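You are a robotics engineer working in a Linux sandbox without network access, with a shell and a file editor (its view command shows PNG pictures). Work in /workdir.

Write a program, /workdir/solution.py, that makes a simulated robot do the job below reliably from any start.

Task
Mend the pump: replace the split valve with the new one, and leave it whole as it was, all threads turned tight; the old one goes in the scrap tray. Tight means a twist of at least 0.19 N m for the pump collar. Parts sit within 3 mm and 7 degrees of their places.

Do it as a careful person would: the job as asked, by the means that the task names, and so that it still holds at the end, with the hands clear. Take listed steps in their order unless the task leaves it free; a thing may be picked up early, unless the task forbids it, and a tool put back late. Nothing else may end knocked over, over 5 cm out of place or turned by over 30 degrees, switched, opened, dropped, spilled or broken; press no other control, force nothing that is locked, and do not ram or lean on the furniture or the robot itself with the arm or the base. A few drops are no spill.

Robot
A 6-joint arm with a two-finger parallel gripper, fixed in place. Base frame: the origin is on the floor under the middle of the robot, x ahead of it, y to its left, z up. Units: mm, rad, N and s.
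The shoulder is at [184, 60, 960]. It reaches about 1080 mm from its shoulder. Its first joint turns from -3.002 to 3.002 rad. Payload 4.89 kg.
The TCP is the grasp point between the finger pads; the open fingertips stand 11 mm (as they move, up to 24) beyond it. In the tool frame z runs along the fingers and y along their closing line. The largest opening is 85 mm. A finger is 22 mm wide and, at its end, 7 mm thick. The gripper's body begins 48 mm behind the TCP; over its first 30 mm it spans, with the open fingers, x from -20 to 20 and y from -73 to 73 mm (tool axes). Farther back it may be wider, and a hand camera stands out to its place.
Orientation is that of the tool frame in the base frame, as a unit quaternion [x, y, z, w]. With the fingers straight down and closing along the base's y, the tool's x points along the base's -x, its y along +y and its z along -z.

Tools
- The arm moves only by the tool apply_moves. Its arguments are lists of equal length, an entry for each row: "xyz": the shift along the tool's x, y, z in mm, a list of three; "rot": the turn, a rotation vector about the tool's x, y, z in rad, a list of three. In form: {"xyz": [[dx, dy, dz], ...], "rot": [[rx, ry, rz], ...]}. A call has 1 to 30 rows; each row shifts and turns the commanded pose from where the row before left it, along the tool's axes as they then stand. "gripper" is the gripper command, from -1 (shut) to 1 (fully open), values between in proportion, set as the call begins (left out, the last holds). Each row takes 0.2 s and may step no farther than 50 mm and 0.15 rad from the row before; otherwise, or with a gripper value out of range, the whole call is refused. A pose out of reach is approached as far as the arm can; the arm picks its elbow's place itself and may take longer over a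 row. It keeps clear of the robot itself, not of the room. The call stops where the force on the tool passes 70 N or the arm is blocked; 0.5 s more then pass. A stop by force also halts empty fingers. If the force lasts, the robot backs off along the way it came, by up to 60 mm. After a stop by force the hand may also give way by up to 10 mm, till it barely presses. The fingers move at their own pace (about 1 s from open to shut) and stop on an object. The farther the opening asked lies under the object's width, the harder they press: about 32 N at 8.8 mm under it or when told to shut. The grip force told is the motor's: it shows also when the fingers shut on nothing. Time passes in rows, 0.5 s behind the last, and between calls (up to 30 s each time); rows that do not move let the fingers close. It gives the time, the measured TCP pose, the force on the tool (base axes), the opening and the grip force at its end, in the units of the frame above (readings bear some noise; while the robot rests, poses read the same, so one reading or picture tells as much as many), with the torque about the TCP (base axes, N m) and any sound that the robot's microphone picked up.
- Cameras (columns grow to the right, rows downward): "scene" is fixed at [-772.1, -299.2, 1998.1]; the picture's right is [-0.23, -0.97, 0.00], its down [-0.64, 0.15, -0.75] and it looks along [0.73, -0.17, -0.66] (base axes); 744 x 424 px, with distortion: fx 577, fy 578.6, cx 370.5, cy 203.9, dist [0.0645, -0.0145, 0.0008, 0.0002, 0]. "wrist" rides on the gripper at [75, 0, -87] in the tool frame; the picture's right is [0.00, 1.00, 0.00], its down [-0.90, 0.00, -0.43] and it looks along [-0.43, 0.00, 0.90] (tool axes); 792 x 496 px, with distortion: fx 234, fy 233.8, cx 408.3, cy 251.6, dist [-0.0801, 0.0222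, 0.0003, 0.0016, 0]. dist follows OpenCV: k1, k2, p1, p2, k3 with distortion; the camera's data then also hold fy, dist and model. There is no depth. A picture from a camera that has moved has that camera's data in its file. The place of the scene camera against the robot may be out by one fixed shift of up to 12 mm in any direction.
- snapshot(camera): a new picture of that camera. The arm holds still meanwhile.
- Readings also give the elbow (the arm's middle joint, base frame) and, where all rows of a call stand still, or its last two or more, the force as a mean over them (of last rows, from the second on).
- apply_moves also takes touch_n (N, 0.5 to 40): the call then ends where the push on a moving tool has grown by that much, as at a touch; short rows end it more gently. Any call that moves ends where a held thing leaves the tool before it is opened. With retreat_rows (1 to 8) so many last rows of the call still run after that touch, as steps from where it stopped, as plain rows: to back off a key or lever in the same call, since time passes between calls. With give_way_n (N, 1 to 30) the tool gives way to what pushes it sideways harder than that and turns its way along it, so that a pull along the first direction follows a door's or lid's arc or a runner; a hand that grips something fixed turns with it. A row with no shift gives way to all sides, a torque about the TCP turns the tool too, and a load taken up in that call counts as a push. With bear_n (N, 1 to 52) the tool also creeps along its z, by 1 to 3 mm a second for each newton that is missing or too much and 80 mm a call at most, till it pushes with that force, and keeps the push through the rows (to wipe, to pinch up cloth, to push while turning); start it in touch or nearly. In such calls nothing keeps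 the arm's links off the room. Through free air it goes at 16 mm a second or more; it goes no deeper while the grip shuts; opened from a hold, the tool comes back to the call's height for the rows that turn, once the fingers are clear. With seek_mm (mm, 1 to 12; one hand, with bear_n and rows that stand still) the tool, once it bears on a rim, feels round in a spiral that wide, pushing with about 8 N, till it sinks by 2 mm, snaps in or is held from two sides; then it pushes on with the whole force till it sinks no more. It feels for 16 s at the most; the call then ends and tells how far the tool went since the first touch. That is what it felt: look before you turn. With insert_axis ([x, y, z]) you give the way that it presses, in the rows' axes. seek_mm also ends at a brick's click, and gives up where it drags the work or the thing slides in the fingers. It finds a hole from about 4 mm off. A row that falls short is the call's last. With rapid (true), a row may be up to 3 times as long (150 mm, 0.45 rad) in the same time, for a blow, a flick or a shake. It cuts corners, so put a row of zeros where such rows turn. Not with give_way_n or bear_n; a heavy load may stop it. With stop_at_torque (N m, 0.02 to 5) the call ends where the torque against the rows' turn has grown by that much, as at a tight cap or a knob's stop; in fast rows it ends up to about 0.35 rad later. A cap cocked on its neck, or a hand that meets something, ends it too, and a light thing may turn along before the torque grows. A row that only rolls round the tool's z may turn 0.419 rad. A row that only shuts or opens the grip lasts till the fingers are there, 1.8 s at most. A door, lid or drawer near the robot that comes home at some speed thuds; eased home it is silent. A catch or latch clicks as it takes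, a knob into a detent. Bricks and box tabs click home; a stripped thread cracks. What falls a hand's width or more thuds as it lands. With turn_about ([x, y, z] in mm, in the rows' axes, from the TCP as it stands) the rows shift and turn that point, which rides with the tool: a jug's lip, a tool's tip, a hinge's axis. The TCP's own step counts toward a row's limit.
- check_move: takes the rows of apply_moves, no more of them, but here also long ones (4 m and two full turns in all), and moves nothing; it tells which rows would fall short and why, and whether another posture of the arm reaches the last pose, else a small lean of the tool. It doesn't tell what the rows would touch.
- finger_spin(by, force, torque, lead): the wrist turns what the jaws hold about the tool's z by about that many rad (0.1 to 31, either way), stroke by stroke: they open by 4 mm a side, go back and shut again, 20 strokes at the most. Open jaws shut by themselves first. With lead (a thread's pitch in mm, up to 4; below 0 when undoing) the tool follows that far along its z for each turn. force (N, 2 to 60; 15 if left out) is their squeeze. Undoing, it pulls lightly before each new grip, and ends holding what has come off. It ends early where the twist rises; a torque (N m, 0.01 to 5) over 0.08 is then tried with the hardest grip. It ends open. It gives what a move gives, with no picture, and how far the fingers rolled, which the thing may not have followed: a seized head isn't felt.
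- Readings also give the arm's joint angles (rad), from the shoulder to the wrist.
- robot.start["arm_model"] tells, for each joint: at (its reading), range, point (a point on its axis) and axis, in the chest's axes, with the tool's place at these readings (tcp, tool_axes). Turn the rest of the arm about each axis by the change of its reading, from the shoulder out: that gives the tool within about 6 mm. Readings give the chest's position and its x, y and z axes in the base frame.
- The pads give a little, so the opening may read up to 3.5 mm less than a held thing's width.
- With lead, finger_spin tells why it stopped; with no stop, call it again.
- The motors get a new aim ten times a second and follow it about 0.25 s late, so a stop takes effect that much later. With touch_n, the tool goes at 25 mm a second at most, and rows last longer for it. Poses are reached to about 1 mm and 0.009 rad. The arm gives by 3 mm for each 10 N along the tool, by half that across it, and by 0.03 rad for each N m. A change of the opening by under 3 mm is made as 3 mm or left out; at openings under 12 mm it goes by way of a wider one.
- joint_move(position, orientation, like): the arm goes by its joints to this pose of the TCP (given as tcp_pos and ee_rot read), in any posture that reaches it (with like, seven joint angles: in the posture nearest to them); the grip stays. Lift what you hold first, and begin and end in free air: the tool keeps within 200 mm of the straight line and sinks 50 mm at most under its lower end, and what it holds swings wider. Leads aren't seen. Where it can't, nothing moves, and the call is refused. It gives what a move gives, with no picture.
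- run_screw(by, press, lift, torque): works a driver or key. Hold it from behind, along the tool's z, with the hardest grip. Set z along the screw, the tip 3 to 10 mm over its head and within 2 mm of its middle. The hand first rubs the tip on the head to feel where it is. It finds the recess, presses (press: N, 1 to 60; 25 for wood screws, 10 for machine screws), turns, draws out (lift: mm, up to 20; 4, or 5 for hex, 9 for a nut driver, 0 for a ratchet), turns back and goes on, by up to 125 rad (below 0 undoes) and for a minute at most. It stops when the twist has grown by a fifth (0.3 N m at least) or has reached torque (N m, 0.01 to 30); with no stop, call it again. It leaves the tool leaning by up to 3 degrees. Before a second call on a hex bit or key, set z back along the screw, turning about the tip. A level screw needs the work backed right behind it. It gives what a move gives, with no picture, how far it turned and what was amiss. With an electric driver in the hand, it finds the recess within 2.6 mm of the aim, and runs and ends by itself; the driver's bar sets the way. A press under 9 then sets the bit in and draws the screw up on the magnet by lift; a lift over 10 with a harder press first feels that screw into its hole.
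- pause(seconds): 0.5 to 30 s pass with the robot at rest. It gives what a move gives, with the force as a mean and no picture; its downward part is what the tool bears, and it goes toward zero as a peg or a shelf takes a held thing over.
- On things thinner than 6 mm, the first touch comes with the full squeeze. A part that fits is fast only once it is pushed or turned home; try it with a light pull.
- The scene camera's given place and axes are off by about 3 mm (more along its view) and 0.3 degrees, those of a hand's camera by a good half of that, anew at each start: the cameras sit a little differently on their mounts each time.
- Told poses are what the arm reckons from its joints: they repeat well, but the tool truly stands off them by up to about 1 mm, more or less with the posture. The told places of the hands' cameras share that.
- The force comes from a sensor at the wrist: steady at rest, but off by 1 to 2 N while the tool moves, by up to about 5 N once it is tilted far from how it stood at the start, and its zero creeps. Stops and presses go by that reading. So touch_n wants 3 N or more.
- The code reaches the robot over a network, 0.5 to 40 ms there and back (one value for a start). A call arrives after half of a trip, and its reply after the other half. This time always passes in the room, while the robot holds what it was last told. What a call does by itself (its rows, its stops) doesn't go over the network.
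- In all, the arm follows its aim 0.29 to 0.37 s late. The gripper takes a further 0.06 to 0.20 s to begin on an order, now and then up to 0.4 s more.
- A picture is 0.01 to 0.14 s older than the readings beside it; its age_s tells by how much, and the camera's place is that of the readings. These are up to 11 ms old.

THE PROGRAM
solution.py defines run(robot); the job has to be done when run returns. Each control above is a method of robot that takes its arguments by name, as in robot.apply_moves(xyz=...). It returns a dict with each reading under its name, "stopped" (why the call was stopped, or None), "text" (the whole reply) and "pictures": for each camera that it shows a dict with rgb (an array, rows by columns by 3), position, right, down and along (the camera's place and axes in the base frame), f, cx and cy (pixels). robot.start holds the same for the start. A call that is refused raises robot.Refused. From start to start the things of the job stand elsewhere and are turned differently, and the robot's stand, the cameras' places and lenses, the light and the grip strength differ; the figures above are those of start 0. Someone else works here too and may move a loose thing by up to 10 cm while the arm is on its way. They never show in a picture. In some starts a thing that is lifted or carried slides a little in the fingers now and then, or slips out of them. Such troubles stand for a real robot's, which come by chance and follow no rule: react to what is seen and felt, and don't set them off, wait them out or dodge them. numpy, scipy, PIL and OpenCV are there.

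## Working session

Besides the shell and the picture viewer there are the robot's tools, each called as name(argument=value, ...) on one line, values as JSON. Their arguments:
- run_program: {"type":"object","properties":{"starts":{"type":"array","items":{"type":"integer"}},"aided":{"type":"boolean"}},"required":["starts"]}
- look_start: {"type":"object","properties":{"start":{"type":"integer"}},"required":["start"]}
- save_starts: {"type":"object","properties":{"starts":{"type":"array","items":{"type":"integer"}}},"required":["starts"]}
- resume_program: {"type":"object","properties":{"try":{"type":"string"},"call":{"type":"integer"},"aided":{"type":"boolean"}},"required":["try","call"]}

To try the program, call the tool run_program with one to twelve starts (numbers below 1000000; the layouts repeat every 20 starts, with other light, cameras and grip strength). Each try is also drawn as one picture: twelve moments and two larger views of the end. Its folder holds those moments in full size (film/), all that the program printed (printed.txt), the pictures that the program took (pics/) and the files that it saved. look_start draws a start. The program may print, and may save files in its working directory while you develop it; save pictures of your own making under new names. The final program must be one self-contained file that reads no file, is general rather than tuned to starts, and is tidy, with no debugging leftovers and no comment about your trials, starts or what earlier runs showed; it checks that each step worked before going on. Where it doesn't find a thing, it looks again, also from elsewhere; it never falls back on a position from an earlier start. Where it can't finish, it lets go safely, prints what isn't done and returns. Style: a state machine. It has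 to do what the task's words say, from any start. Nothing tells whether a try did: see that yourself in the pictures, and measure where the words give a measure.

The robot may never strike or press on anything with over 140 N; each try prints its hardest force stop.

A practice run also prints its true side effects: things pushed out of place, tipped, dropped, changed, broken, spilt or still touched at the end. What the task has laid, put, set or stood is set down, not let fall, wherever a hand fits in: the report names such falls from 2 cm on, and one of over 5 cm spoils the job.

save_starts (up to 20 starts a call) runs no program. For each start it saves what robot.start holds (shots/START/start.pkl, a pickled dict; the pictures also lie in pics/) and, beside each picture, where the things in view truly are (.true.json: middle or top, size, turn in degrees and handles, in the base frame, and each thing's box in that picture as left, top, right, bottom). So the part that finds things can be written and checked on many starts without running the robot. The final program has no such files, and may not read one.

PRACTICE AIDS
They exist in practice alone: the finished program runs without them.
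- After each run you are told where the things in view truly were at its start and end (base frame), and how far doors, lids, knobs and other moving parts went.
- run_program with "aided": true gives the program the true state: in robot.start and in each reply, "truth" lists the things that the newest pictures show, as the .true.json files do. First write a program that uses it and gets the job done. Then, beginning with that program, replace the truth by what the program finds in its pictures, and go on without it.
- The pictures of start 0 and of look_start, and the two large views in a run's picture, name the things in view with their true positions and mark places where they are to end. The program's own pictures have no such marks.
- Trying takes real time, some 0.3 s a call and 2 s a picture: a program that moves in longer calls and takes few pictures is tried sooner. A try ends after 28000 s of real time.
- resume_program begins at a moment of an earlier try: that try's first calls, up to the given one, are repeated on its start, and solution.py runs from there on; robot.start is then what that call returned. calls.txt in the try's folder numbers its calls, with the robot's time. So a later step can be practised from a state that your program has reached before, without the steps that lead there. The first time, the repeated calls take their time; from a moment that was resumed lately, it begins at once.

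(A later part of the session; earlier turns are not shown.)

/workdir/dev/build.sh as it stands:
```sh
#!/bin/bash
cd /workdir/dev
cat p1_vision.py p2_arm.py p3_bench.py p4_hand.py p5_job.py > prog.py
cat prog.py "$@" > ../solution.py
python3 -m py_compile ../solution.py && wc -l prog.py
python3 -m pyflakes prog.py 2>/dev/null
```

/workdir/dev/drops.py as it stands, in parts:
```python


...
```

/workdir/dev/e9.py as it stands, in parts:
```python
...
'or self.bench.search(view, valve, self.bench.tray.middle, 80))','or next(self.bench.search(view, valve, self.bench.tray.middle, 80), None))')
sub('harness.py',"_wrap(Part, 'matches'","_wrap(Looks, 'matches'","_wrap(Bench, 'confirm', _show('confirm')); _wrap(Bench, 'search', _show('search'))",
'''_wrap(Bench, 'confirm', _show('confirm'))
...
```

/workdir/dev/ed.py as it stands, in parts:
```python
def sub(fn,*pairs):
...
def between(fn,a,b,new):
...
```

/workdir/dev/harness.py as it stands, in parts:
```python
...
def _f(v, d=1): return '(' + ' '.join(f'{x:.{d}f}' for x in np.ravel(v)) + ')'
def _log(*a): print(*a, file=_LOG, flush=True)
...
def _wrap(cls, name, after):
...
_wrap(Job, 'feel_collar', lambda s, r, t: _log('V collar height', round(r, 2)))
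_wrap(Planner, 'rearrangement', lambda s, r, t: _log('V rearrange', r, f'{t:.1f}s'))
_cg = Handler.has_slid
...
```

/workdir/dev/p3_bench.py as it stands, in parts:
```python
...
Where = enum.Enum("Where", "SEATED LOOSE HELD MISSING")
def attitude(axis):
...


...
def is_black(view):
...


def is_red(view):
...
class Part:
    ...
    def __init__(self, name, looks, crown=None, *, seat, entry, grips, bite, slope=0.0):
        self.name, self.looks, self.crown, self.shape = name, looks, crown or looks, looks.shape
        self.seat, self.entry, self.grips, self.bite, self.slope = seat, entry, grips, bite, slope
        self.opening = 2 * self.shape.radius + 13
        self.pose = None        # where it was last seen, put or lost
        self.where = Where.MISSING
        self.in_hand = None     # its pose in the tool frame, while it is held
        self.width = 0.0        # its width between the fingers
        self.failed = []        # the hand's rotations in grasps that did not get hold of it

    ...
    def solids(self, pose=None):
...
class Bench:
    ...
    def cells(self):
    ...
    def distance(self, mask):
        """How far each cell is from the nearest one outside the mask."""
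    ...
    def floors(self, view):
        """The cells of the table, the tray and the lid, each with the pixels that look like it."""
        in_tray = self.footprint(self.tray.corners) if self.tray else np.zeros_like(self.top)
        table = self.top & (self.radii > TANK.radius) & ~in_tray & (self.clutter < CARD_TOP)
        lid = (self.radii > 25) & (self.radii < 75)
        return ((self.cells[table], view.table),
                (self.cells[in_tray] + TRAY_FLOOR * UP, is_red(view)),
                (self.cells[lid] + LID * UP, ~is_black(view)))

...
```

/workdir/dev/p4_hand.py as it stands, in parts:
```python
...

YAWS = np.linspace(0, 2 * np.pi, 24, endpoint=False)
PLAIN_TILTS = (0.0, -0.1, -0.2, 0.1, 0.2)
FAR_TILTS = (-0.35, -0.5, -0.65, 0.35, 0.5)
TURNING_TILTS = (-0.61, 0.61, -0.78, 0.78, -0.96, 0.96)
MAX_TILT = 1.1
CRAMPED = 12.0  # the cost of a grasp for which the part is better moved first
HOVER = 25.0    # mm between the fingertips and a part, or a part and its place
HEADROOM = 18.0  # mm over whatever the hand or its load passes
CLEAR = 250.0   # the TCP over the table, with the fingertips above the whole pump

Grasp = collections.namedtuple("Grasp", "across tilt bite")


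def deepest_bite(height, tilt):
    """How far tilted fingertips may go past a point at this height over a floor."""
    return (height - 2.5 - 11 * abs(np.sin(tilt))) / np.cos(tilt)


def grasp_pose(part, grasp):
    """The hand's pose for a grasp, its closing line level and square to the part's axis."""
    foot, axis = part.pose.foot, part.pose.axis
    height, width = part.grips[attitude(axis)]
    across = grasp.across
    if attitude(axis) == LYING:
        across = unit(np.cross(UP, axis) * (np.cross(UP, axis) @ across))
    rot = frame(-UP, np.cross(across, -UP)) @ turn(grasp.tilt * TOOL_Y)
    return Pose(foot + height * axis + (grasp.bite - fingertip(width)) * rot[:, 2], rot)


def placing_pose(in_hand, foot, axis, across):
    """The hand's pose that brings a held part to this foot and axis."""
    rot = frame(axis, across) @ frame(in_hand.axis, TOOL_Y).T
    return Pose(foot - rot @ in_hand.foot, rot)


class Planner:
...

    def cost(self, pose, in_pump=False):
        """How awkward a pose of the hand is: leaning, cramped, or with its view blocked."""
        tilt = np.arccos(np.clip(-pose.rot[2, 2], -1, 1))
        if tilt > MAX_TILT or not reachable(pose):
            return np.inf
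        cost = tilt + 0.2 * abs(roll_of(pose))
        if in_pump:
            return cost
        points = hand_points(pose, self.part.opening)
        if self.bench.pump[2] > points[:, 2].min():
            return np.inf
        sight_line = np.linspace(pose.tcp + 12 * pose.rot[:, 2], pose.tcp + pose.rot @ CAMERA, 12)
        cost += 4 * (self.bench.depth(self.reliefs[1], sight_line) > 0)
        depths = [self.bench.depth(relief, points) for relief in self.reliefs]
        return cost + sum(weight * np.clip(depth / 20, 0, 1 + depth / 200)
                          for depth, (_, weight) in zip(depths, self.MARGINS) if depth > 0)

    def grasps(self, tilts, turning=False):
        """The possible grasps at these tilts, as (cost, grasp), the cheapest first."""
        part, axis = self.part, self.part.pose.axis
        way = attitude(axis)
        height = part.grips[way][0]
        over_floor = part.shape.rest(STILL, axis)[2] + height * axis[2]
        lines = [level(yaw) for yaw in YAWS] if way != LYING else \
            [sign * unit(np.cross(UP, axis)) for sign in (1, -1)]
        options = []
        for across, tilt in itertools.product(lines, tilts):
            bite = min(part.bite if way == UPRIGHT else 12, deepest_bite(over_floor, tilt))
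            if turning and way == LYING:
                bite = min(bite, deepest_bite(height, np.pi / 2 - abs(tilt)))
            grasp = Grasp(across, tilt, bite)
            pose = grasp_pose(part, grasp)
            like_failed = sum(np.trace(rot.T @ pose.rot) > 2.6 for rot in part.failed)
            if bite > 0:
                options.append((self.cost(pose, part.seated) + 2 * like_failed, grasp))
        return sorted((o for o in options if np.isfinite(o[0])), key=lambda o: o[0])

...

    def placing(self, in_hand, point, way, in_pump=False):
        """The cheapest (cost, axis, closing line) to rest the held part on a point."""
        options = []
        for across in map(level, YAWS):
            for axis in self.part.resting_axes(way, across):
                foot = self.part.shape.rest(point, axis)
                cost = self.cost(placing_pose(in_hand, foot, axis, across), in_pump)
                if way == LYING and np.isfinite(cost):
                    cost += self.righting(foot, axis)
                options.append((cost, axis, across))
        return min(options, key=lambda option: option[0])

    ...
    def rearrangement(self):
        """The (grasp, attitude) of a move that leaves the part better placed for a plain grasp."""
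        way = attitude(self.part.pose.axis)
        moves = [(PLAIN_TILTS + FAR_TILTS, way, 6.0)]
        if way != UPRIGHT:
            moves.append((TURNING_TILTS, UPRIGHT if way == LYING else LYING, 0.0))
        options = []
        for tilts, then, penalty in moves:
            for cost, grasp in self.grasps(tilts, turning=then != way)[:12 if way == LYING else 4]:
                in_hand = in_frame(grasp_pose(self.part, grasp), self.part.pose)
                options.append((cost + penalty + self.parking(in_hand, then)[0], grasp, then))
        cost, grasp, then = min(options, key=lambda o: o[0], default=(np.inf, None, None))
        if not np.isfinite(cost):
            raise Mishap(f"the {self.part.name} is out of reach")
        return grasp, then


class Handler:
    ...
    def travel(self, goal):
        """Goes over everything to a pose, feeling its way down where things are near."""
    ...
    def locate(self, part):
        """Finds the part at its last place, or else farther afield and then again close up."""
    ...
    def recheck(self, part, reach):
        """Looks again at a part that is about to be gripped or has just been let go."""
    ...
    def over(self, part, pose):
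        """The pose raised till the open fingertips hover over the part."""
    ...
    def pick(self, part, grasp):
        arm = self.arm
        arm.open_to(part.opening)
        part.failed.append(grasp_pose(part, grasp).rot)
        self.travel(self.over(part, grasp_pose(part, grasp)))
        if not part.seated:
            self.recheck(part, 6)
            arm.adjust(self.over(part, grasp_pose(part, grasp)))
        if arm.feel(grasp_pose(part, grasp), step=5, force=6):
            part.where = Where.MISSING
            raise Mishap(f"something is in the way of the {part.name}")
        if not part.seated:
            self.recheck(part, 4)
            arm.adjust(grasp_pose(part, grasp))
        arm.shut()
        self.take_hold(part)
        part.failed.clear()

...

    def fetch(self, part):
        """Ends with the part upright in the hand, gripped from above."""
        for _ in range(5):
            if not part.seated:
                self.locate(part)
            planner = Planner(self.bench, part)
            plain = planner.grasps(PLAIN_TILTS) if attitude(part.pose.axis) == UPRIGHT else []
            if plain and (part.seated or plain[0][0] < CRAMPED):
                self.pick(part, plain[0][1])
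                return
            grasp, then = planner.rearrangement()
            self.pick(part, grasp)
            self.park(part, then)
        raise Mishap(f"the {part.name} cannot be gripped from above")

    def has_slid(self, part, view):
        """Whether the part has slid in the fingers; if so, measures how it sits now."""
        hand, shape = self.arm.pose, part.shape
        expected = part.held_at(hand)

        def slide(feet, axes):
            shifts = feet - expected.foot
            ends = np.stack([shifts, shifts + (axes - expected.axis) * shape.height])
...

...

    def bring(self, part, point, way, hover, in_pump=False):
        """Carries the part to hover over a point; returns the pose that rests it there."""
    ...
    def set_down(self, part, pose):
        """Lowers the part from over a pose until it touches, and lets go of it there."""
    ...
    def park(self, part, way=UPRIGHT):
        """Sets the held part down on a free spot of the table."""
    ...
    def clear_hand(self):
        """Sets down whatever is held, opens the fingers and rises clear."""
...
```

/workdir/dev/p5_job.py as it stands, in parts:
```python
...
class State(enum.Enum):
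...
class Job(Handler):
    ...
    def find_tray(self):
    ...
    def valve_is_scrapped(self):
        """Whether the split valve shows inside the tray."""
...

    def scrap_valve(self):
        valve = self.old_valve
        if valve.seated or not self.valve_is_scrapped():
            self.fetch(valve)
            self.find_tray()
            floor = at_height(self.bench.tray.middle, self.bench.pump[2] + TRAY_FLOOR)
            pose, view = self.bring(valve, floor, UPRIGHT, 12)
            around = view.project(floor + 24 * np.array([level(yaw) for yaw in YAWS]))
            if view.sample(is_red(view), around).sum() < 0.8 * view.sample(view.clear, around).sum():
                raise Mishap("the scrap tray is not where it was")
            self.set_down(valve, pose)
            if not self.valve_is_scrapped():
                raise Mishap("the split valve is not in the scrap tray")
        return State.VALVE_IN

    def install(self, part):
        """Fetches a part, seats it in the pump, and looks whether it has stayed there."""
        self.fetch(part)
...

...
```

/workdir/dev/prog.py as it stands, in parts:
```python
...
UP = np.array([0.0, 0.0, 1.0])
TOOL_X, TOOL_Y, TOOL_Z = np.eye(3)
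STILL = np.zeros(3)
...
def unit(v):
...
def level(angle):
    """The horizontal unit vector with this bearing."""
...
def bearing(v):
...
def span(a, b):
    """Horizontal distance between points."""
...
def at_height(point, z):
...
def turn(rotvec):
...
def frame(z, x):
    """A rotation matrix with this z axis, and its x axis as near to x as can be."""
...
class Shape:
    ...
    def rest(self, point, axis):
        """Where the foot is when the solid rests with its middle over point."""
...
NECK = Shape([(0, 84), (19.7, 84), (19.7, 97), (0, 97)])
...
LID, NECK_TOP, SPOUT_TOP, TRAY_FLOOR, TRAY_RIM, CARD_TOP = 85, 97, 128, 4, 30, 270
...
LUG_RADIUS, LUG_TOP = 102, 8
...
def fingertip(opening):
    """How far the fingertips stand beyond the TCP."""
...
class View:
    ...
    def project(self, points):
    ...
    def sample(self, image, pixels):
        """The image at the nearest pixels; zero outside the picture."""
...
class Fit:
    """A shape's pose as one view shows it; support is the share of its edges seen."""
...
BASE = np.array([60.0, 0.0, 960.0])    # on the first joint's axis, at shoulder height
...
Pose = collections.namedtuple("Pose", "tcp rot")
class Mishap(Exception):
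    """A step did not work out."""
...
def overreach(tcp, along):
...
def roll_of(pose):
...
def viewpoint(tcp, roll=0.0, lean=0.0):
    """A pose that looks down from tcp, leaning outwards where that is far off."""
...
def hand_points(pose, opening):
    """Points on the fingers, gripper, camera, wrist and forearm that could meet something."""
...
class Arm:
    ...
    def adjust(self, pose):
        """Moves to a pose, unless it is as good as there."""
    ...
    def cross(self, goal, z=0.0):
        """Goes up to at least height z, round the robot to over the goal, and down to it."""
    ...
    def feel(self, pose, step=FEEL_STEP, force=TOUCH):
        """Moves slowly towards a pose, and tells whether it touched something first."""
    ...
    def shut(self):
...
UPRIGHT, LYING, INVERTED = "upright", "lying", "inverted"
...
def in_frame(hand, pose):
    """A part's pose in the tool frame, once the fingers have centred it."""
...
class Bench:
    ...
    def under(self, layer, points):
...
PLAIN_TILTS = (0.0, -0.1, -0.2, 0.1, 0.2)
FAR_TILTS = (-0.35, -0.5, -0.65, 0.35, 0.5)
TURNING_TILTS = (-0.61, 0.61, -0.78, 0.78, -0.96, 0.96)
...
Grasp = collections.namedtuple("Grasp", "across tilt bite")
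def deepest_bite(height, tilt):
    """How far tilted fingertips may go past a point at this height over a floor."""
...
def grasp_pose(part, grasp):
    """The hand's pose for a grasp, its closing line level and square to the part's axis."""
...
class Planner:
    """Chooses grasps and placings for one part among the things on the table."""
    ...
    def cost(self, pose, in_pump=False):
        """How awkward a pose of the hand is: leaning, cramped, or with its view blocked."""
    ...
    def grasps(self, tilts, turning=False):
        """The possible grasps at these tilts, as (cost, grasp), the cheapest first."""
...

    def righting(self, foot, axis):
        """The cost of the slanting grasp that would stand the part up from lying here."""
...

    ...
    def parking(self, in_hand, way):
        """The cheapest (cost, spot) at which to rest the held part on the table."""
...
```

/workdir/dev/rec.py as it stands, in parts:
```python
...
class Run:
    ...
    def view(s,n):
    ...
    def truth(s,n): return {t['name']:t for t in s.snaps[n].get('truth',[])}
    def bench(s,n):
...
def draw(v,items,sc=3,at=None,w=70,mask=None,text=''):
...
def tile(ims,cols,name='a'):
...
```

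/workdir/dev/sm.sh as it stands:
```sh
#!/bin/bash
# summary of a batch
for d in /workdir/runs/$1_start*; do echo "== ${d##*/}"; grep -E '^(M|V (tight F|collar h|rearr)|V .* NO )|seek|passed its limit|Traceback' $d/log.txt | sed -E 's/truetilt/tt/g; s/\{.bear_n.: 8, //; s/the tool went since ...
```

```bash
cd /workdir/dev; ./build.sh; ./sm.sh 019 120 | awk 'NR<=170'
```

```text
1551 prog.py
== 019_start1
M DROP split valve (509.4 -640.6 909.6)
M SCRAP_VALVE @73 the split valve slipped out of the fingers
V confirm @77 split valve NO (519.4 -632.4 869.9) ax(0.00 -0.00 1.00) sc0.61 su0.32 col0.00 err(7.5 73.6 129.9) tt 0 0.1
V search @77 split valve NO None col0.00  0.0s
M DROP new valve (607.7 -526.9 895.2)
M VALVE_IN @121 the new valve slipped out of the fingers
M BARREL_ON @160 the barrel slipped out of the fingers
V rearrange (tilt=0.0, bite=12), 'lying') 1.8s
V rearrange (tilt=0.78, bite=(9.46178457825779)), 'upright') 2.4s
V collar height 88.32
M DROP plunger (439.5 -570.4 1001.6)
M PLUNGER_IN @269 the plunger slipped out of the fingers
V rearrange (tilt=0.0, bite=12), 'lying') 2.2s
V rearrange (tilt=0.96, bite=(6.7157602208604805)), 'upright') 1.7s
M PLUNGER_IN @303 the fingers missed the plunger
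V rearrange (tilt=0.96, bite=(6.570395579867111)), 'upright') 1.7s
M PLUNGER_IN @319 the fingers missed the plunger
V rearrange (tilt=0.96, bite=(6.570395579867114)), 'upright') 1.8s
M PLUNGER_IN @335 the fingers missed the plunger
V rearrange (tilt=0.0, bite=12), 'lying') 1.7s
V rearrange (tilt=0.96, bite=(6.552730076565153)), 'upright') 1.6s
M PLUNGER_IN @372 the fingers missed the plunger
V rearrange (tilt=0.96, bite=(6.57039557986712)), 'upright') 1.6s
M PLUNGER_IN @389 the fingers missed the plunger
V rearrange (tilt=0.96, bite=(6.570395579867114)), 'upright') 1.7s
M PLUNGER_IN @405 the fingers missed the plunger
V rearrange (tilt=0.0, bite=12), 'lying') 1.7s
V rearrange (tilt=0.96, bite=(6.570409041642327)), 'upright') 1.7s
M PLUNGER_IN @440 the fingers missed the plunger
== 019_start14
M DROP plunger (662.2 438.2 997.9)
M PLUNGER_OUT @27 the plunger slipped out of the fingers
V rearrange (tilt=0.0, bite=12), 'lying') 1.4s
M PLUNGER_OUT @36 something is in the hand's way
V rearrange (tilt=-0.65, bite=(7.690534565367357)), 'lying') 1.5s
M PLUNGER_OUT @44 something is in the hand's way
V rearrange (tilt=0.0, bite=12), 'lying') 1.4s
M PLUNGER_OUT @52 something is in the hand's way
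V rearrange (tilt=-0.65, bite=(7.690534565367355)), 'lying') 1.5s
M PLUNGER_OUT @60 something is in the hand's way
V rearrange (tilt=0.0, bite=12), 'lying') 1.3s
M PLUNGER_OUT @68 something is in the hand's way
V rearrange (tilt=-0.65, bite=(7.690534565367355)), 'lying') 1.3s
M PLUNGER_OUT @76 something is in the hand's way
V rearrange (tilt=0.0, bite=12), 'lying') 1.4s
M PLUNGER_OUT @84 something is in the hand's way
== 019_start17
M DROP collar (317.4 -602.3 947.5)
M COLLAR_OFF @45 the collar slipped out of the fingers
M SCRAP_VALVE @94 the split valve slipped out of the fingers
V confirm @98 split valve NO (460.6 -489.6 848.9) ax(0.00 0.00 1.00) sc0.44 su0.30 col0.27 err(-9.4 5.4 23.9) tt 0 0.1s
V search @98 split valve NO None col0.00  0.0s
M DROP new valve (539.7 -430.3 895.6)
M VALVE_IN @138 the new valve slipped out of the fingers
V rearrange (tilt=-0.1, bite=(6.433975495063457)), 'lying') 1.5s
V rearrange (tilt=-0.61, bite=(1.5054508605187409)), 'upright') 1.8s
M COLLAR_ON @242 the collar has slid in the fingers
V collar height 88.42
M DROP plunger (440.2 -539.7 1001.4)
M PLUNGER_IN @299 the plunger slipped out of the fingers
V search @302 plunger NO (295.8 -468.5 744.1) ax(0.00 0.00 1.00) sc0.91 su0.59 col0.06 err(-103.2 308.5 22.1) tt 82 3.5s
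V rearrange (tilt=-0.5, bite=(8.55267621994781)), 'lying') 1.4s
V rearrange (tilt=0.61, bite=(7.920189031659578)), 'upright') 1.6s
== 019_start18
M DROP split valve (314.9 -665.6 910.1)
M SCRAP_VALVE @73 the split valve slipped out of the fingers
V confirm @77 split valve NO (325.3 -665.2 869.8) ax(-0.00 0.00 1.00) sc0.43 su0.29 col0.00 err(-12.8 18.9 132.8) tt 90 
M DROP new valve (520.4 -562.1 895.6)
M VALVE_IN @94 the new valve slipped out of the fingers
V rearrange (tilt=0.35, bite=(3.9687379322415413)), 'lying') 1.8s
V rearrange (tilt=0.35, bite=(4.020323151738654)), 'lying') 1.4s
V rearrange (tilt=0.35, bite=(3.9861044112936046)), 'lying') 1.4s
V rearrange (tilt=0.35, bite=(3.986188293589046)), 'lying') 1.3s
V rearrange (tilt=0.35, bite=(4.015019776196166)), 'lying') 1.4s
M VALVE_IN @189 the new valve cannot be gripped from above
V rearrange (tilt=0.35, bite=(4.009408116058755)), 'lying') 1.3s
V rearrange (tilt=0.35, bite=(4.012575861260699)), 'lying') 1.4s
V rearrange (tilt=0.35, bite=(3.9967319119667613)), 'lying') 1.4s
V rearrange (tilt=0.35, bite=(3.9967394498523907)), 'lying') 1.4s
V rearrange (tilt=0.35, bite=(3.996775413611804)), 'lying') 1.4s
M VALVE_IN @281 the new valve cannot be gripped from above
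V rearrange (tilt=0.35, bite=(4.000346827582214)), 'lying') 1.5s
V rearrange (tilt=0.35, bite=(4.020248080127057)), 'lying') 1.4s
V rearrange (tilt=0.35, bite=(4.000020572175182)), 'lying') 1.4s
V rearrange (tilt=0.35, bite=(4.000080915269399)), 'lying') 1.5s
V rearrange (tilt=0.35, bite=(4.000072362704138)), 'lying') 1.4s
M VALVE_IN @374 the new valve cannot be gripped from above
V rearrange (tilt=0.35, bite=(4.00014419893332)), 'lying') 1.4s
V rearrange (tilt=0.35, bite=(4.000144735381275)), 'lying') 1.4s
V rearrange (tilt=0.35, bite=(4.022100114640923)), 'lying') 1.3s
V rearrange (tilt=0.35, bite=(3.974862503525025)), 'lying') 1.4s
V rearrange (tilt=0.35, bite=(3.9750870467117463)), 'lying') 1.5s
M VALVE_IN @468 the new valve cannot be gripped from above
V rearrange (tilt=0.35, bite=(3.975091885899039)), 'lying') 1.4s
V rearrange (tilt=0.35, bite=(3.9743667415024264)), 'lying') 1.4s
V rearrange (tilt=0.35, bite=(3.9744086996828774)), 'lying') 1.4s
V rearrange (tilt=0.35, bite=(3.9846058399986086)), 'lying') 1.3s
V rearrange (tilt=0.35, bite=(3.9866610814072696)), 'lying') 1.5s
M VALVE_IN @562 the new valve cannot be gripped from above
V rearrange (tilt=0.35, bite=(3.986696456185511)), 'lying') 1.4s
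V rearrange (tilt=0.35, bite=(3.9866841828721706)), 'lying') 1.4s
V rearrange (tilt=0.35, bite=(3.9717819923713056)), 'lying') 1.3s
V rearrange (tilt=0.35, bite=(3.97863477561675)), 'lying') 1.3s
V rearrange (tilt=0.35, bite=(3.978632875683278)), 'lying') 1.4s
M VALVE_IN @656 the new valve cannot be gripped from above
V rearrange (tilt=0.35, bite=(3.9960715135779514)), 'lying') 1.3s
V rearrange (tilt=0.35, bite=(3.9751734224832767)), 'lying') 1.3s
V rearrange (tilt=0.35, bite=(3.97480265749647)), 'lying') 1.3s
V rearrange (tilt=0.35, bite=(3.9752059922813965)), 'lying') 1.2s
V rearrange (tilt=0.35, bite=(3.9752313712277862)), 'lying') 1.3s
M VALVE_IN @748 the new valve cannot be gripped from above
== 019_start19
M DROP plunger (518.2 -546.3 1000.9)
M PLUNGER_OUT @28 the plunger slipped out of the fingers
V rearrange (tilt=0.96, bite=(6.570395579867111)), 'upright') 2.2s
M PLUNGER_OUT @41 the fingers missed the plunger
V rearrange (tilt=-0.78, bite=(7.094093095573169)), 'upright') 2.4s
M DROP collar (387.0 -584.0 947.1)
M COLLAR_OFF @100 the collar slipped out of the fingers
M DROP split valve (342.1 -458.0 909.3)
M SCRAP_VALVE @153 the split valve slipped out of the fingers
V confirm @157 split valve NO (342.3 -458.1 869.8) ax(-0.00 0.01 1.00) sc0.00 su0.00 col0.00 err(-88.8 54.0 136.8) tt 90
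V search @157 split valve NO None col0.00  0.0s
V search @159 split valve NO None col0.00  0.0s
V search @165 split valve NO (821.7 -584.6 750.1) ax(-0.01 1.00 0.00) sc0.99 su0.65 col0.07  0.7s
V search @165 split valve NO (811.7 -573.1 750.1) ax(0.11 0.99 0.00) sc1.13 su0.61 col0.58  0.1s
V rearrange (tilt=-0.61, bite=(1.4621616996585471)), 'upright') 1.4s
V collar height 88.22
== 019_start3
M DROP plunger (520.7 -517.0 1001.5)
M PLUNGER_OUT @27 the plunger slipped out of the fingers
V rearrange (tilt=0.96, bite=(6.570395579867111)), 'upright') 2.3s
M PLUNGER_OUT @41 the fingers missed the plunger
V rearrange (tilt=-0.61, bite=(7.903170910715)), 'upright') 2.3s
M DROP collar (689.5 -341.1 947.2)
M COLLAR_OFF @100 the collar slipped out of the fingers
V search @104 collar NO (678.9 -334.5 850.7) ax(-0.63 -0.78 0.00) sc0.82 su0.66 col0.40 err(-363.1 -151.9 84.7) tt 90 2.
V search @107 collar NO (722.3 -33.8 765.7) ax(-0.71 0.71 0.00) sc1.10 su0.41 col0.00 err(-320.4 162.9 -0.3) tt 90 1.9s
V search @109 collar NO (638.4 -695.1 769.7) ax(-0.99 0.11 0.00) sc1.10 su0.80 col0.20 err(-407.1 -504.0 3.7) tt 90 3.2s
M COLLAR_OFF @117 the collar is out of reach
M COLLAR_OFF @121 the collar is out of reach
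M COLLAR_OFF @125 the collar is out of reach
M COLLAR_OFF @129 the collar is out of reach
M COLLAR_OFF @133 the collar is out of reach
M COLLAR_OFF @137 the collar is out of reach
M COLLAR_OFF @141 the collar is out of reach
== 019_start6
M DROP plunger (703.9 245.6 1003.0)
M PLUNGER_OUT @27 the plunger slipped out of the fingers
V rearrange (tilt=-0.2, bite=(10.809467472461161)), 'lying') 2.0s
M PLUNGER_OUT @39 something is in the way of the plunger
V rearrange (tilt=-0.35, bite=(9.588829255486784)), 'lying') 2.1s
V rearrange (tilt=0.96, bite=(6.642381371930396)), 'upright') 2.3s
M PLUNGER_OUT @77 the fingers missed the plunger
V rearrange (tilt=-0.61, bite=(7.903170910715008)), 'upright') 2.3s
M DROP split valve (649.8 65.0 910.0)
M SCRAP_VALVE @165 the split valve slipped out of the fingers
V confirm @169 split valve NO (654.8 61.9 869.4) ax(-0.00 -0.00 1.00) sc0.14 su0.08 col0.00 err(-21.2 -254.2 136.4) tt 9
V search @169 split valve NO None col0.00  0.0s
V search @171 split valve NO None col0.00  0.0s
V rearrange (tilt=0.5, bite=(2.5368770666524227)), 'lying') 1.7s
V rearrange (tilt=0.1, bite=(6.467533321711373)), 'lying') 1.4s
V rearrange (tilt=0.1, bite=(6.459506127884025)), 'lying') 1.3s
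V rearrange (tilt=0.1, bite=(6.459505813130726)), 'lying') 1.3s
V rearrange (tilt=0.1, bite=(6.459506100744186)), 'lying') 1.2s
M SCRAP_VALVE @271 the split valve cannot be gripped from above
V confirm @276 split valve NO (449.0 630.9 749.9) ax(0.69 0.73 -0.00) sc0.00 su0.00 col0.00  0.0s
V search @276 split valve NO None col0.00  0.0s
V rearrange (tilt=0.1, bite=(6.433975495063459)), 'lying') 1.3s
```

```bash
cd /workdir/dev; cat > t2.py <<'EOF'
from rec import *
import time
for run,n0,name in (('019_start18',189,'new valve'),('019_start6',271,'split valve')):
    R=Run(run); n=min(k for k in R.states if k>n0); b,P=R.bench(n); p=P[name]
    print(run,n,'pump',b.pump.round(),'part',p.pose.foot.round(),p.pose.axis.round(2),p.where,'r',span(p.middle,BASE).round(), 'bearing',np.degrees(bearing(p.middle-BASE)).round(), 'axis b',np.degrees(bearing(p.pose.axis)).round())
    pl=Planner(b,p)
    for c,g in pl.grasps(TURNING_TILTS,True):
        pose=grasp_pose(p,g); ih=in_frame(pose,p.pose)
        print(' ',round(c,2),g.tilt,round(g.bite,1),'along.axis',round(pose.rot[:,2]@p.pose.axis,2),'park',round(pl.parking(ih,UPRIGHT)[0],2),'roll',round(roll_of(pose),2))
    for sign in (1,-1):
        for t in TURNING_TILTS:
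            h=p.grips[LYING][0]
            bite=min(12,deepest_bite(10,t),deepest_bite(h,np.pi/2-abs(t)))
            g=Grasp(sign*unit(np.cross(UP,p.pose.axis)),t,bite);pose=grasp_pose(p,g)
            if pose.rot[:,2]@p.pose.axis<0:
                pts=hand_points(pose,p.opening)
                print('   ',sign,t,round(bite,1),'reach',round(overreach(pose.tcp,pose.rot[:,2])),'roll',round(roll_of(pose),2),'low',round(pts[:,2].min()-b.pump[2],1),np.argmin(pts[:,2]),round(pl.cost(pose),2))
    print('righting',pl.righting(p.pose.foot,p.pose.axis))
EOF
python3 t2.py
```

```text
019_start18 194 pump [ 520. -596.  740.] part [ 136. -593.  750.] [-0.  1.  0.] Where.LOOSE r 581.0 bearing -82.0 axis b 90.0
  0.62 0.61 1.5 along.axis 0.57 park inf roll -0.07
  70.17 -0.61 1.5 along.axis -0.58 park 0.97 roll -0.12
    1 0.61 1.5 reach -473 roll 3.03 low 3.2 0 inf
    1 0.78 -0.3 reach -490 roll 3.03 low 3.2 0 inf
    1 0.96 -2.6 reach -493 roll 3.04 low 3.0 0 inf
    -1 -0.61 1.5 reach -473 roll -0.12 low 3.2 8 70.16
    -1 -0.78 -0.3 reach -490 roll -0.11 low 3.2 8 1.73
    -1 -0.96 -2.6 reach -493 roll -0.1 low -12.7 160 inf
righting 20
019_start6 276 pump [545. 371. 740.] part [449. 631. 750.] [ 0.69  0.73 -0.  ] Where.LOOSE r 758.0 bearing 58.0 axis b 47.0
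  58.47 -0.61 1.5 along.axis 0.57 park inf roll 0.02
    1 0.61 1.5 reach 6 roll 0.01 low 3.2 0 inf
    1 0.78 -0.3 reach 52 roll 0.01 low 3.1 0 inf
    1 0.96 -2.6 reach 97 roll 0.01 low 3.0 0 inf
    -1 -0.61 1.5 reach 6 roll -3.13 low 3.2 8 inf
    -1 -0.78 -0.3 reach 52 roll -3.13 low 3.1 8 inf
    -1 -0.96 -2.6 reach 97 roll -3.13 low -12.8 160 inf
righting 20
```

```bash
cd /workdir/dev; cat > t2.py <<'EOF'
from rec import *
R=Run('019_start18'); n=194; b,P=R.bench(n); p=P['new valve']; pl=Planner(b,p)
g=Grasp(-unit(np.cross(UP,p.pose.axis)),-0.61,1.5);pose=grasp_pose(p,g);pts=hand_points(pose,p.opening)
d=b.pump[2]+b.under(pl.reliefs[0],pts)-pts[:,2]; print(len(pts),[(int(i),pts[i].round().tolist(),round(float(d[i]))) for i in np.argsort(-d)[:3]])
R=Run('019_start14'); n=min(k for k in R.states if k>44); b,P=R.bench(n); p=P['plunger']; pl=Planner(b,p)
print(n,b.pump.round(1),np.degrees(b.spout),p.pose.foot.round(),p.pose.axis.round(2),R.truth(n)['pump plunger'])
for c,g in pl.grasps(PLAIN_TILTS+FAR_TILTS+TURNING_TILTS)[:8]:
    pose=grasp_pose(p,g);pts=hand_points(pose,p.opening);d=b.pump[2]+b.under(pl.reliefs[0],pts)-pts[:,2];i=np.argmax(d)
    print(round(c,1),g.tilt,i,((pts[i]-pose.tcp)@pose.rot).round(),round(d[i]))
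v=R.view(n);tile([draw(v,[(p.shape,p.pose)],sc=1.5)],1)
EOF
python3 t2.py
```

```text
449 [(414, [38.0, -385.0, 881.0], 130), (81, [113.0, -571.0, 744.0], -3), (8, [153.0, -571.0, 744.0], -3)]
49 [645.1 570.5 735.5] 0.0 [684. 460. 746.] [0.81 0.57 0.13] {'name': 'pump plunger', 'centre': [711.0, 479.0, 755.0], 'size': [29.0, 29.0, 66.0], 'yaw': -67.0, 'tilt': 82, 'foot_top_z': [730.0, 779.0]}
58.5 0.0 2 [-11.  34.  20.] 78
58.8 0.1 2 [-11.  33.  20.] 79
58.8 -0.1 10 [11. 33. 20.] 79
58.9 0.2 2 [-11.  34.  20.] 79
58.9 -0.2 10 [11. 34. 20.] 79
59.1 -0.35 8 [11. 27. 20.] 79
59.1 0.35 2 [-11.  34.  20.] 79
59.2 -0.5 8 [11. 27. 20.] 80
```

View /workdir/pics/a.png

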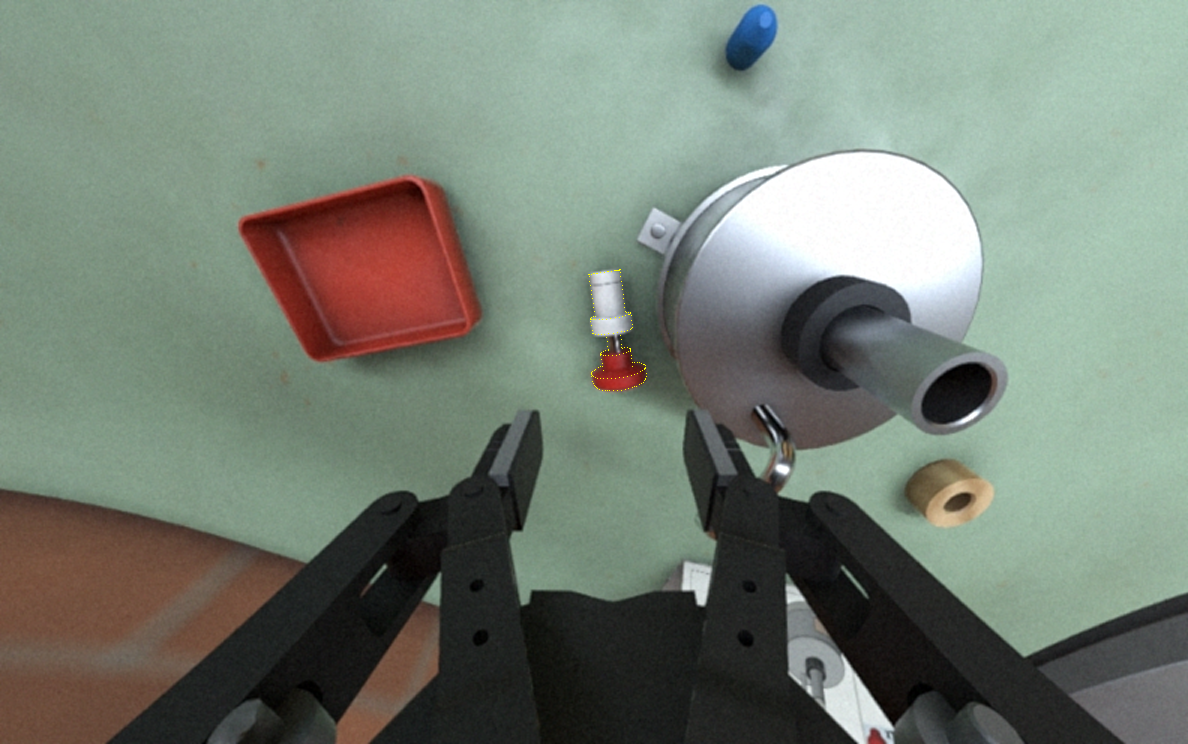

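```bash
cd /workdir/dev; grep -E '^(M|V .*valve)' ../runs/019_start9/log.txt | cut -c1-150 | head -12; cat > t2.py <<'EOF'
from rec import *
R=Run('019_start9'); ns=[k for k in sorted(R.states) if 'split valve' in R.truth(k) and R.truth(k)['split valve']['centre'][2]<840 and k>60][:3]
ims=[]
for n in ns:
    t=R.truth(n)['split valve']; print(n,t,R.states[n][0]['pump'])
    ims.append(draw(R.view(n),[],sc=4,at=t['centre'],w=45))
tile(ims,3)
EOF
python3 t2.py; grep -h -B0 'slipped' ../runs/01[0-8]_start*/log.txt | cut -c1-80
```

```text
M DROP collar (409.6 -597.7 947.5)
M COLLAR_OFF @47 the collar slipped out of the fingers
M DROP split valve (463.1 -539.7 910.4)
M SCRAP_VALVE @138 the split valve slipped out of the fingers
V confirm @142 split valve NO (462.8 -539.1 871.1) ax(-0.00 0.00 1.00) sc0.00 su0.00 col0.00 err(-43.2 5.9 34.1) truetilt 0 0.0s
V search @142 split valve NO None col0.00  0.0s
V search @144 split valve NO None col0.00  0.1s
V search @147 split valve NO (773.2 -295.0 750.1) ax(0.17 -0.99 0.00) sc1.21 su0.50 col0.35  0.6s
V search @149 split valve NO (935.0 -306.7 750.1) ax(-1.00 -0.02 0.00) sc1.43 su0.74 col0.27 err(412.0 238.0 -103.9) truetilt 0 1.0s
V search @151 split valve OK (520.5 -543.7 822.7) ax(0.00 0.00 1.00) sc1.65 su0.85 col0.70 err(14.5 1.3 -14.3) truetilt 0 0.1s
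V search @154 split valve NO None col0.00  0.1s
V search @154 split valve NO (841.0 -622.4 750.1) ax(-1.00 0.10 0.00) sc1.47 su0.68 col0.46 err(318.1 -75.7 -103.9) truetilt 0 1.4s
M COLLAR_OFF @49 the collar slipped out of the fingers
--
M COLLAR_OFF @43 the collar slipped out of the fingers
--
M BARREL_OFF @54 the barrel slipped out of the fingers
--
M BARREL_OFF @56 the barrel slipped out of the fingers
--
M BARREL_OFF @56 the barrel slipped out of the fingers
--
M BARREL_ON @116 the barrel slipped out of the fingers
--
M BARREL_ON @120 the barrel slipped out of the fingers
--
M BARREL_OFF @56 the barrel slipped out of the fingers
--
M BARREL_OFF @57 the barrel slipped out of the fingers
--
M BARREL_OFF @57 the barrel slipped out of the fingersTraceback (most recent call last):
  File "/workdir/dev/t2.py", line 7, in <module>
    tile(ims,3)
    ~~~~^^^^^^^
  File "/workdir/dev/rec.py", line 36, in tile
    cv2.imwrite(f'/workdir/pics/{name}.png',np.vstack([np.hstack(ims[i:i+cols]) for i in range(0,len(ims),cols)]))
                                            ~~~~~~~~~^^^^^^^^^^^^^^^^^^^^^^^^^^^^^^^^^^^^^^^^^^^^^^^^^^^^^^^^^^^^
    return _nx.concatenate(arrs, 0, dtype=dtype, casting=casting)
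           ~~~~~~~~~~~~~~~^^^^^^^^^^^^^^^^^^^^^^^^^^^^^^^^^^^^^^^
ValueError: need at least one array to concatenate
```

View /workdir/pics/a.png

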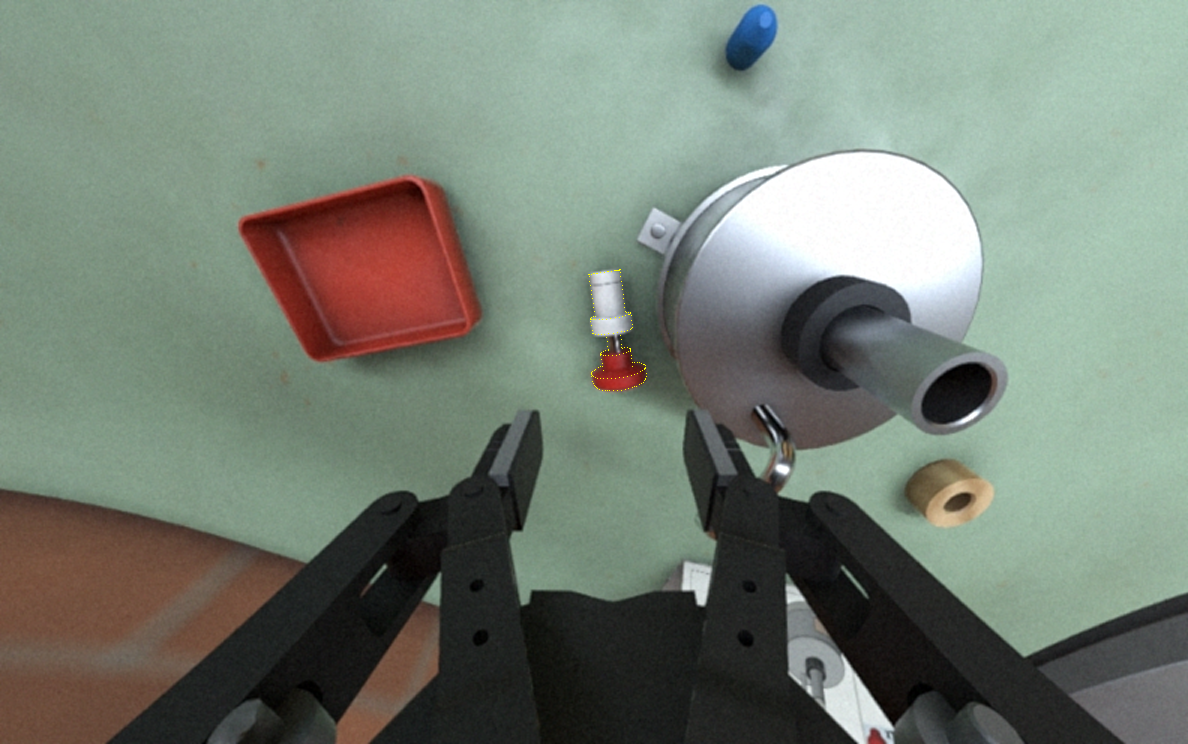

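```bash
cd /workdir/dev; cat > e10.py <<'EOF'
from ed import *
sub('p3_bench.py',
'''        """The cells of the table, the tray and the lid, each with the pixels that look like it."""''',
'''        """The cells of the table, tray, lid and neck, each with the pixels that may surround it."""''',
'''                (self.cells[lid] + LID * UP, ~is_black(view)))''',
'''                (self.cells[lid] + LID * UP, ~is_black(view)),
                (self.cells[self.radii < NECK.radius] + NECK_TOP * UP, view.clear))''',
"        self.failed = []        # the hand's rotations in grasps that did not get hold of it",
"        self.failed = []        # the hand's rotations in grasps and pushes that came to nothing")

between('p4_hand.py','YAWS =','def placing_pose','''YAWS = np.linspace(0, 2 * np.pi, 24, endpoint=False)
PLAIN_TILTS = (0.0, -0.1, -0.2, 0.1, 0.2)
FAR_TILTS = (-0.35, -0.5, -0.65, 0.35, 0.5)
TURNING_TILTS = (-0.61, 0.61, -0.78, 0.78)
MAX_TILT = 1.1
CRAMPED = 12.0     # the cost of a grasp for which the part is better moved first
BLOCKED = 30.0     # the cost of one in which the hand may well meet something
HOVER = 25.0       # mm between the fingertips and a part, or a part and its place
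HEADROOM = 18.0    # mm over whatever the hand or its load passes
CLEAR = 250.0      # the TCP over the table, with the fingertips above the whole pump

Grasp = collections.namedtuple("Grasp", "across tilt turning")


def deepest_bite(height, tilt):
    """How far tilted fingertips may go past a point at this height over a floor."""
    return (height - 2.5 - 11 * abs(np.sin(tilt))) / np.cos(tilt)


def grasp_pose(part, grasp, pose=None):
    """The hand's pose for a grasp, its closing line level and square to the part's axis."""
    pose = pose or part.pose
    way, across = attitude(pose.axis), grasp.across
    height, width = part.grips[way]
    over_floor = part.shape.rest(STILL, pose.axis)[2] + height * pose.axis[2]
    bite = min(part.bite if way == UPRIGHT else 12, deepest_bite(over_floor, grasp.tilt))
    if way == LYING:
        across = unit(np.cross(UP, pose.axis) * (np.cross(UP, pose.axis) @ across))
        if grasp.turning:
            bite = min(bite, deepest_bite(height, np.pi / 2 - abs(grasp.tilt)))
    rot = frame(-UP, np.cross(across, -UP)) @ turn(grasp.tilt * TOOL_Y)
    return Pose(pose.foot + height * pose.axis + (bite - fingertip(width)) * rot[:, 2], rot)


''')
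sub('p4_hand.py',
'''    def cost(self, pose, in_pump=False):''','''    def cost(self, pose, in_pump=False, shut=False):''',
'''        points = hand_points(pose, self.part.opening)
        if self.bench''','''        points = hand_points(pose, 0 if shut else self.part.opening)
        if self.bench''')
between('p4_hand.py','    def grasps(self','    def placing(self','''    def staleness(self, pose):
        """The added cost of turning the hand as in attempts that have failed."""
        return 2 * sum(np.trace(rot.T @ pose.rot) > 2.6 for rot in self.part.failed)

    def grasps(self, tilts, turning=False):
        """The possible grasps at these tilts, as (cost, grasp), the cheapest first."""
        axis = self.part.pose.axis
        lines = [level(yaw) for yaw in YAWS] if attitude(axis) != LYING else \\
            [sign * unit(np.cross(UP, axis)) for sign in (1, -1)]
        options = []
        for across, tilt in itertools.product(lines, tilts):
            grasp = Grasp(across, tilt, turning)
            pose = grasp_pose(self.part, grasp)
            options.append((self.cost(pose, self.part.seated) + self.staleness(pose), grasp))
        return sorted((o for o in options if np.isfinite(o[0])), key=lambda o: o[0])

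    def plain_grasp(self, ways):
        """A roomy grasp from above of a part that rests in one of these ways, or None."""
        grasps = self.grasps(PLAIN_TILTS) if attitude(self.part.pose.axis) in ways else []
        return grasps[0][1] if grasps and (self.part.seated or grasps[0][0] < CRAMPED) else None

    def righting(self, pose):
        """The cost of the slanting grasp that would stand the part up from lying in this pose."""
        grasp = Grasp(np.cross(pose.axis, UP), -0.78, True)
        return min(self.cost(grasp_pose(self.part, grasp, pose)), 20)

''')
sub('p4_hand.py','self.righting(foot, axis)','self.righting(Fit(foot, axis))',
'''        """The (grasp, attitude) of a move that leaves the part better placed for a plain grasp."""''',
'''        """The (cost, grasp, attitude) of a move that leaves the part easier to grip from above."""''',
'''        cost, grasp, then = min(options, key=lambda o: o[0], default=(np.inf, None, None))
        if not np.isfinite(cost):
            raise Mishap(f"the {self.part.name} is out of reach")
        return grasp, then
''','''        return min(options, key=lambda option: option[0], default=(np.inf, None, None))

    def push(self):
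        """The first and last pose of shut fingers that push the part to where there is room."""
        bench, middle, points = self.bench, self.part.middle, np.vstack(self.part.solids())
        room = np.minimum(bench.distance((self.reliefs[0] <= LUG_TOP) & bench.top), 100)
        options = []
        for way, roll in itertools.product(map(level, YAWS), np.linspace(-2.4, 2.4, 9)):
            behind = np.max((middle - points) @ way) + 20
            tip = at_height(middle - behind * way, points[:, 2].min() + 11)
            rot = viewpoint(tip, roll).rot
            poses = [Pose(tip + step * way - fingertip(0) * rot[:, 2], rot) for step in (0, 35, 70)]
            cost = sum(self.cost(pose, shut=True) for pose in poses) + self.staleness(poses[0])
            gain = bench.under(room, middle + np.outer((25, 50), way)).sum()
            options.append((cost - 0.2 * gain, poses[0], poses[-1]))
        cost, first, last = min(options, key=lambda option: option[0])
        if not np.isfinite(cost):
            raise Mishap(f"the {self.part.name} is out of reach")
        return first, last
''',
'''        if arm.feel(grasp_pose(part, grasp), step=5, force=6):
            part.where = Where.MISSING
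            raise Mishap(f"something is in the way of the {part.name}")
''','''        goal = grasp_pose(part, grasp)
        if arm.feel(goal, step=5, force=6):
            shortfall = arm.pose.tcp[2] - goal.tcp[2]
            if shortfall > 4:
                part.where = Where.MISSING
                raise Mishap(f"something is in the way of the {part.name}")
            part.pose.foot = part.pose.foot + (shortfall + 2) * UP
''',
'''        if not part.seated:
            self.recheck(part, 4)
            arm.adjust(grasp_pose(part, grasp))
''','''        if not part.seated:
            self.recheck(part, 4)
        arm.adjust(grasp_pose(part, grasp))
''')
between('p4_hand.py','    def fetch(self','    def has_slid','''    def nudge(self, part, first, last):
        """Pushes the part aside with the shut fingers."""
        arm = self.arm
        part.failed.append(first.rot)
        arm.shut()
        self.travel(self.over(part, first))
        if not arm.feel(first, step=5, force=6):
            arm.feel(last, step=4, force=10)
            part.failed.clear()
        part.where = Where.MISSING
        self.clear_hand()

    def fetch(self, part, ways=(UPRIGHT,)):
        """Ends with the part gripped from above, as it rests in one of these ways."""
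        for _ in range(6):
            if not part.seated:
                self.locate(part)
            planner = Planner(self.bench, part)
            grasp = planner.plain_grasp(ways)
            if grasp:
                self.pick(part, grasp)
                return
            cost, grasp, then = planner.rearrangement()
            if cost < (BLOCKED if part.failed else np.inf):
                self.pick(part, grasp)
                self.park(part, then)
            else:
                self.nudge(part, *planner.push())
        raise Mishap(f"the {part.name} cannot be gripped from above")

''')
between('p5_job.py','    def scrap_valve','    def install','''    def scrap_valve(self):
        """A valve that has fallen into the tray is set down anew, if the fingers can get at it."""
        valve, ways = self.old_valve, (UPRIGHT, LYING)
        if valve.seated or not self.valve_is_scrapped() or Planner(self.bench, valve).plain_grasp(ways):
            self.fetch(valve, ways)
            self.find_tray()
            floor = at_height(self.bench.tray.middle, self.bench.pump[2] + TRAY_FLOOR)
            pose, view = self.bring(valve, floor, attitude(valve.pose.axis), 12)
            around = view.project(floor + 24 * np.array([level(yaw) for yaw in YAWS]))
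            if view.sample(is_red(view), around).sum() < 0.8 * view.sample(view.clear, around).sum():
                raise Mishap("the scrap tray is not where it was")
            self.set_down(valve, pose)
            if not self.valve_is_scrapped():
                raise Mishap("the split valve is not in the scrap tray")
        return State.CHECK if self.plunger.seated else State.VALVE_IN

''')
sub('harness.py',"_wrap(Planner, 'rearrangement', lambda s, r, t: _log('V rearrange', r, f'{t:.1f}s'))",
"_wrap(Planner, 'rearrangement', lambda s, r, t: _log('V rearrange', round(r[0], 1), r[1] and r[1].tilt, r[2], f'{t:.1f}s'))\n_wrap(Planner, 'push', lambda s, r, t: _log('V rearr push', _f(r[0].tcp, 0), _f(r[1].tcp, 0), f'{t:.1f}s'))")
EOF
python3 e10.py; ./build.sh harness.py drops.py; cat > t2.py <<'EOF'
from rec import *
import time
for run,n0,name in (('019_start18',189,'new valve'),('019_start6',271,'split valve'),('019_start14',44,'plunger'),('019_start1',303,'plunger'),('019_start3',117,'collar')):
    R=Run(run); n=min(k for k in R.states if k>n0); b,P=R.bench(n); p=P[name]
    pl=Planner(b,p); t=time.time(); c,g,then=pl.rearrangement()
    print(run,n,'part',p.middle.round(),p.pose.axis.round(2),'rearr',round(c,1),g and g.tilt,then,round(time.time()-t,1),'righting',round(pl.righting(p.pose),1))
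    ax=p.pose.axis;print('   along.axis',grasp_pose(p,Grasp(np.cross(ax,UP),-0.78,True)).rot.round(2)[:,[0,2]].T@np.c_[ax,UP])
    try:
        t=time.time();a,z=pl.push();print('   push',a.tcp.round(),z.tcp.round(),a.rot[:,0].round(2),round(pl.cost(a,shut=True),1),round(pl.cost(z,shut=True),1),b.pump.round(),round(time.time()-t,1))
    except Mishap as m: print(m)
EOF
python3 t2.py
```

```text
1592 prog.py
019_start18 194 part [ 136. -576.  751.] [-0.  1.  0.] rearr 2.5 -0.78 upright 1.9 righting 1.7
   along.axis [[ 0.7080115  -0.7       ]
 [-0.70200601 -0.71      ]]
   push [ 156. -610.  776.] [ 121. -550.  776.] [0.06 1.   0.  ] 2.3 53.5 [ 520. -596.  740.] 0.5
019_start6 276 part [461. 643. 750.] [ 0.69  0.73 -0.  ] rearr 8.0 0.2 lying 1.6 righting 20
   along.axis [[ 0.71549576 -0.7       ]
 [-0.69933826 -0.71      ]]
   push [450. 605. 775.] [469. 673. 775.] [-0.69 -0.72  0.  ] 0.6 0.6 [545. 371. 740.] 0.4
019_start14 49 part [716. 483. 751.] [0.81 0.57 0.13] rearr 65.9 0.0 lying 1.7 righting 20
   along.axis [[ 0.61275038 -0.7       ]
 [-0.79124692 -0.71      ]]
   push [663. 452. 771.] [724. 487. 771.] [ 0.64 -0.77  0.  ] 2.8 1.0 [645. 571. 736.] 0.5
019_start1 309 part [ 359. -536.  756.] [ 0.25 -0.96  0.13] rearr 1.5 0.78 upright 1.9 righting 20
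   along.axis [[ 0.61777067 -0.7       ]
 [-0.78839407 -0.71      ]]
   push [ 375. -595.  775.] [ 357. -528.  775.] [-0.28  0.96  0.  ] 0.0 0.0 [ 571. -595.  740.] 0.4
019_start3 119 part [1033. -191.  766.] [-0.46 -0.89  0.  ] rearr inf None None 0.0 righting 20
   along.axis [[ 0.70660606 -0.7       ]
 [-0.70660606 -0.71      ]]
   push [1035. -156.  774.] [1017. -223.  774.] [-0.91  0.29 -0.31] 1.5 4.9 [ 647. -407.  740.] 0.2
```

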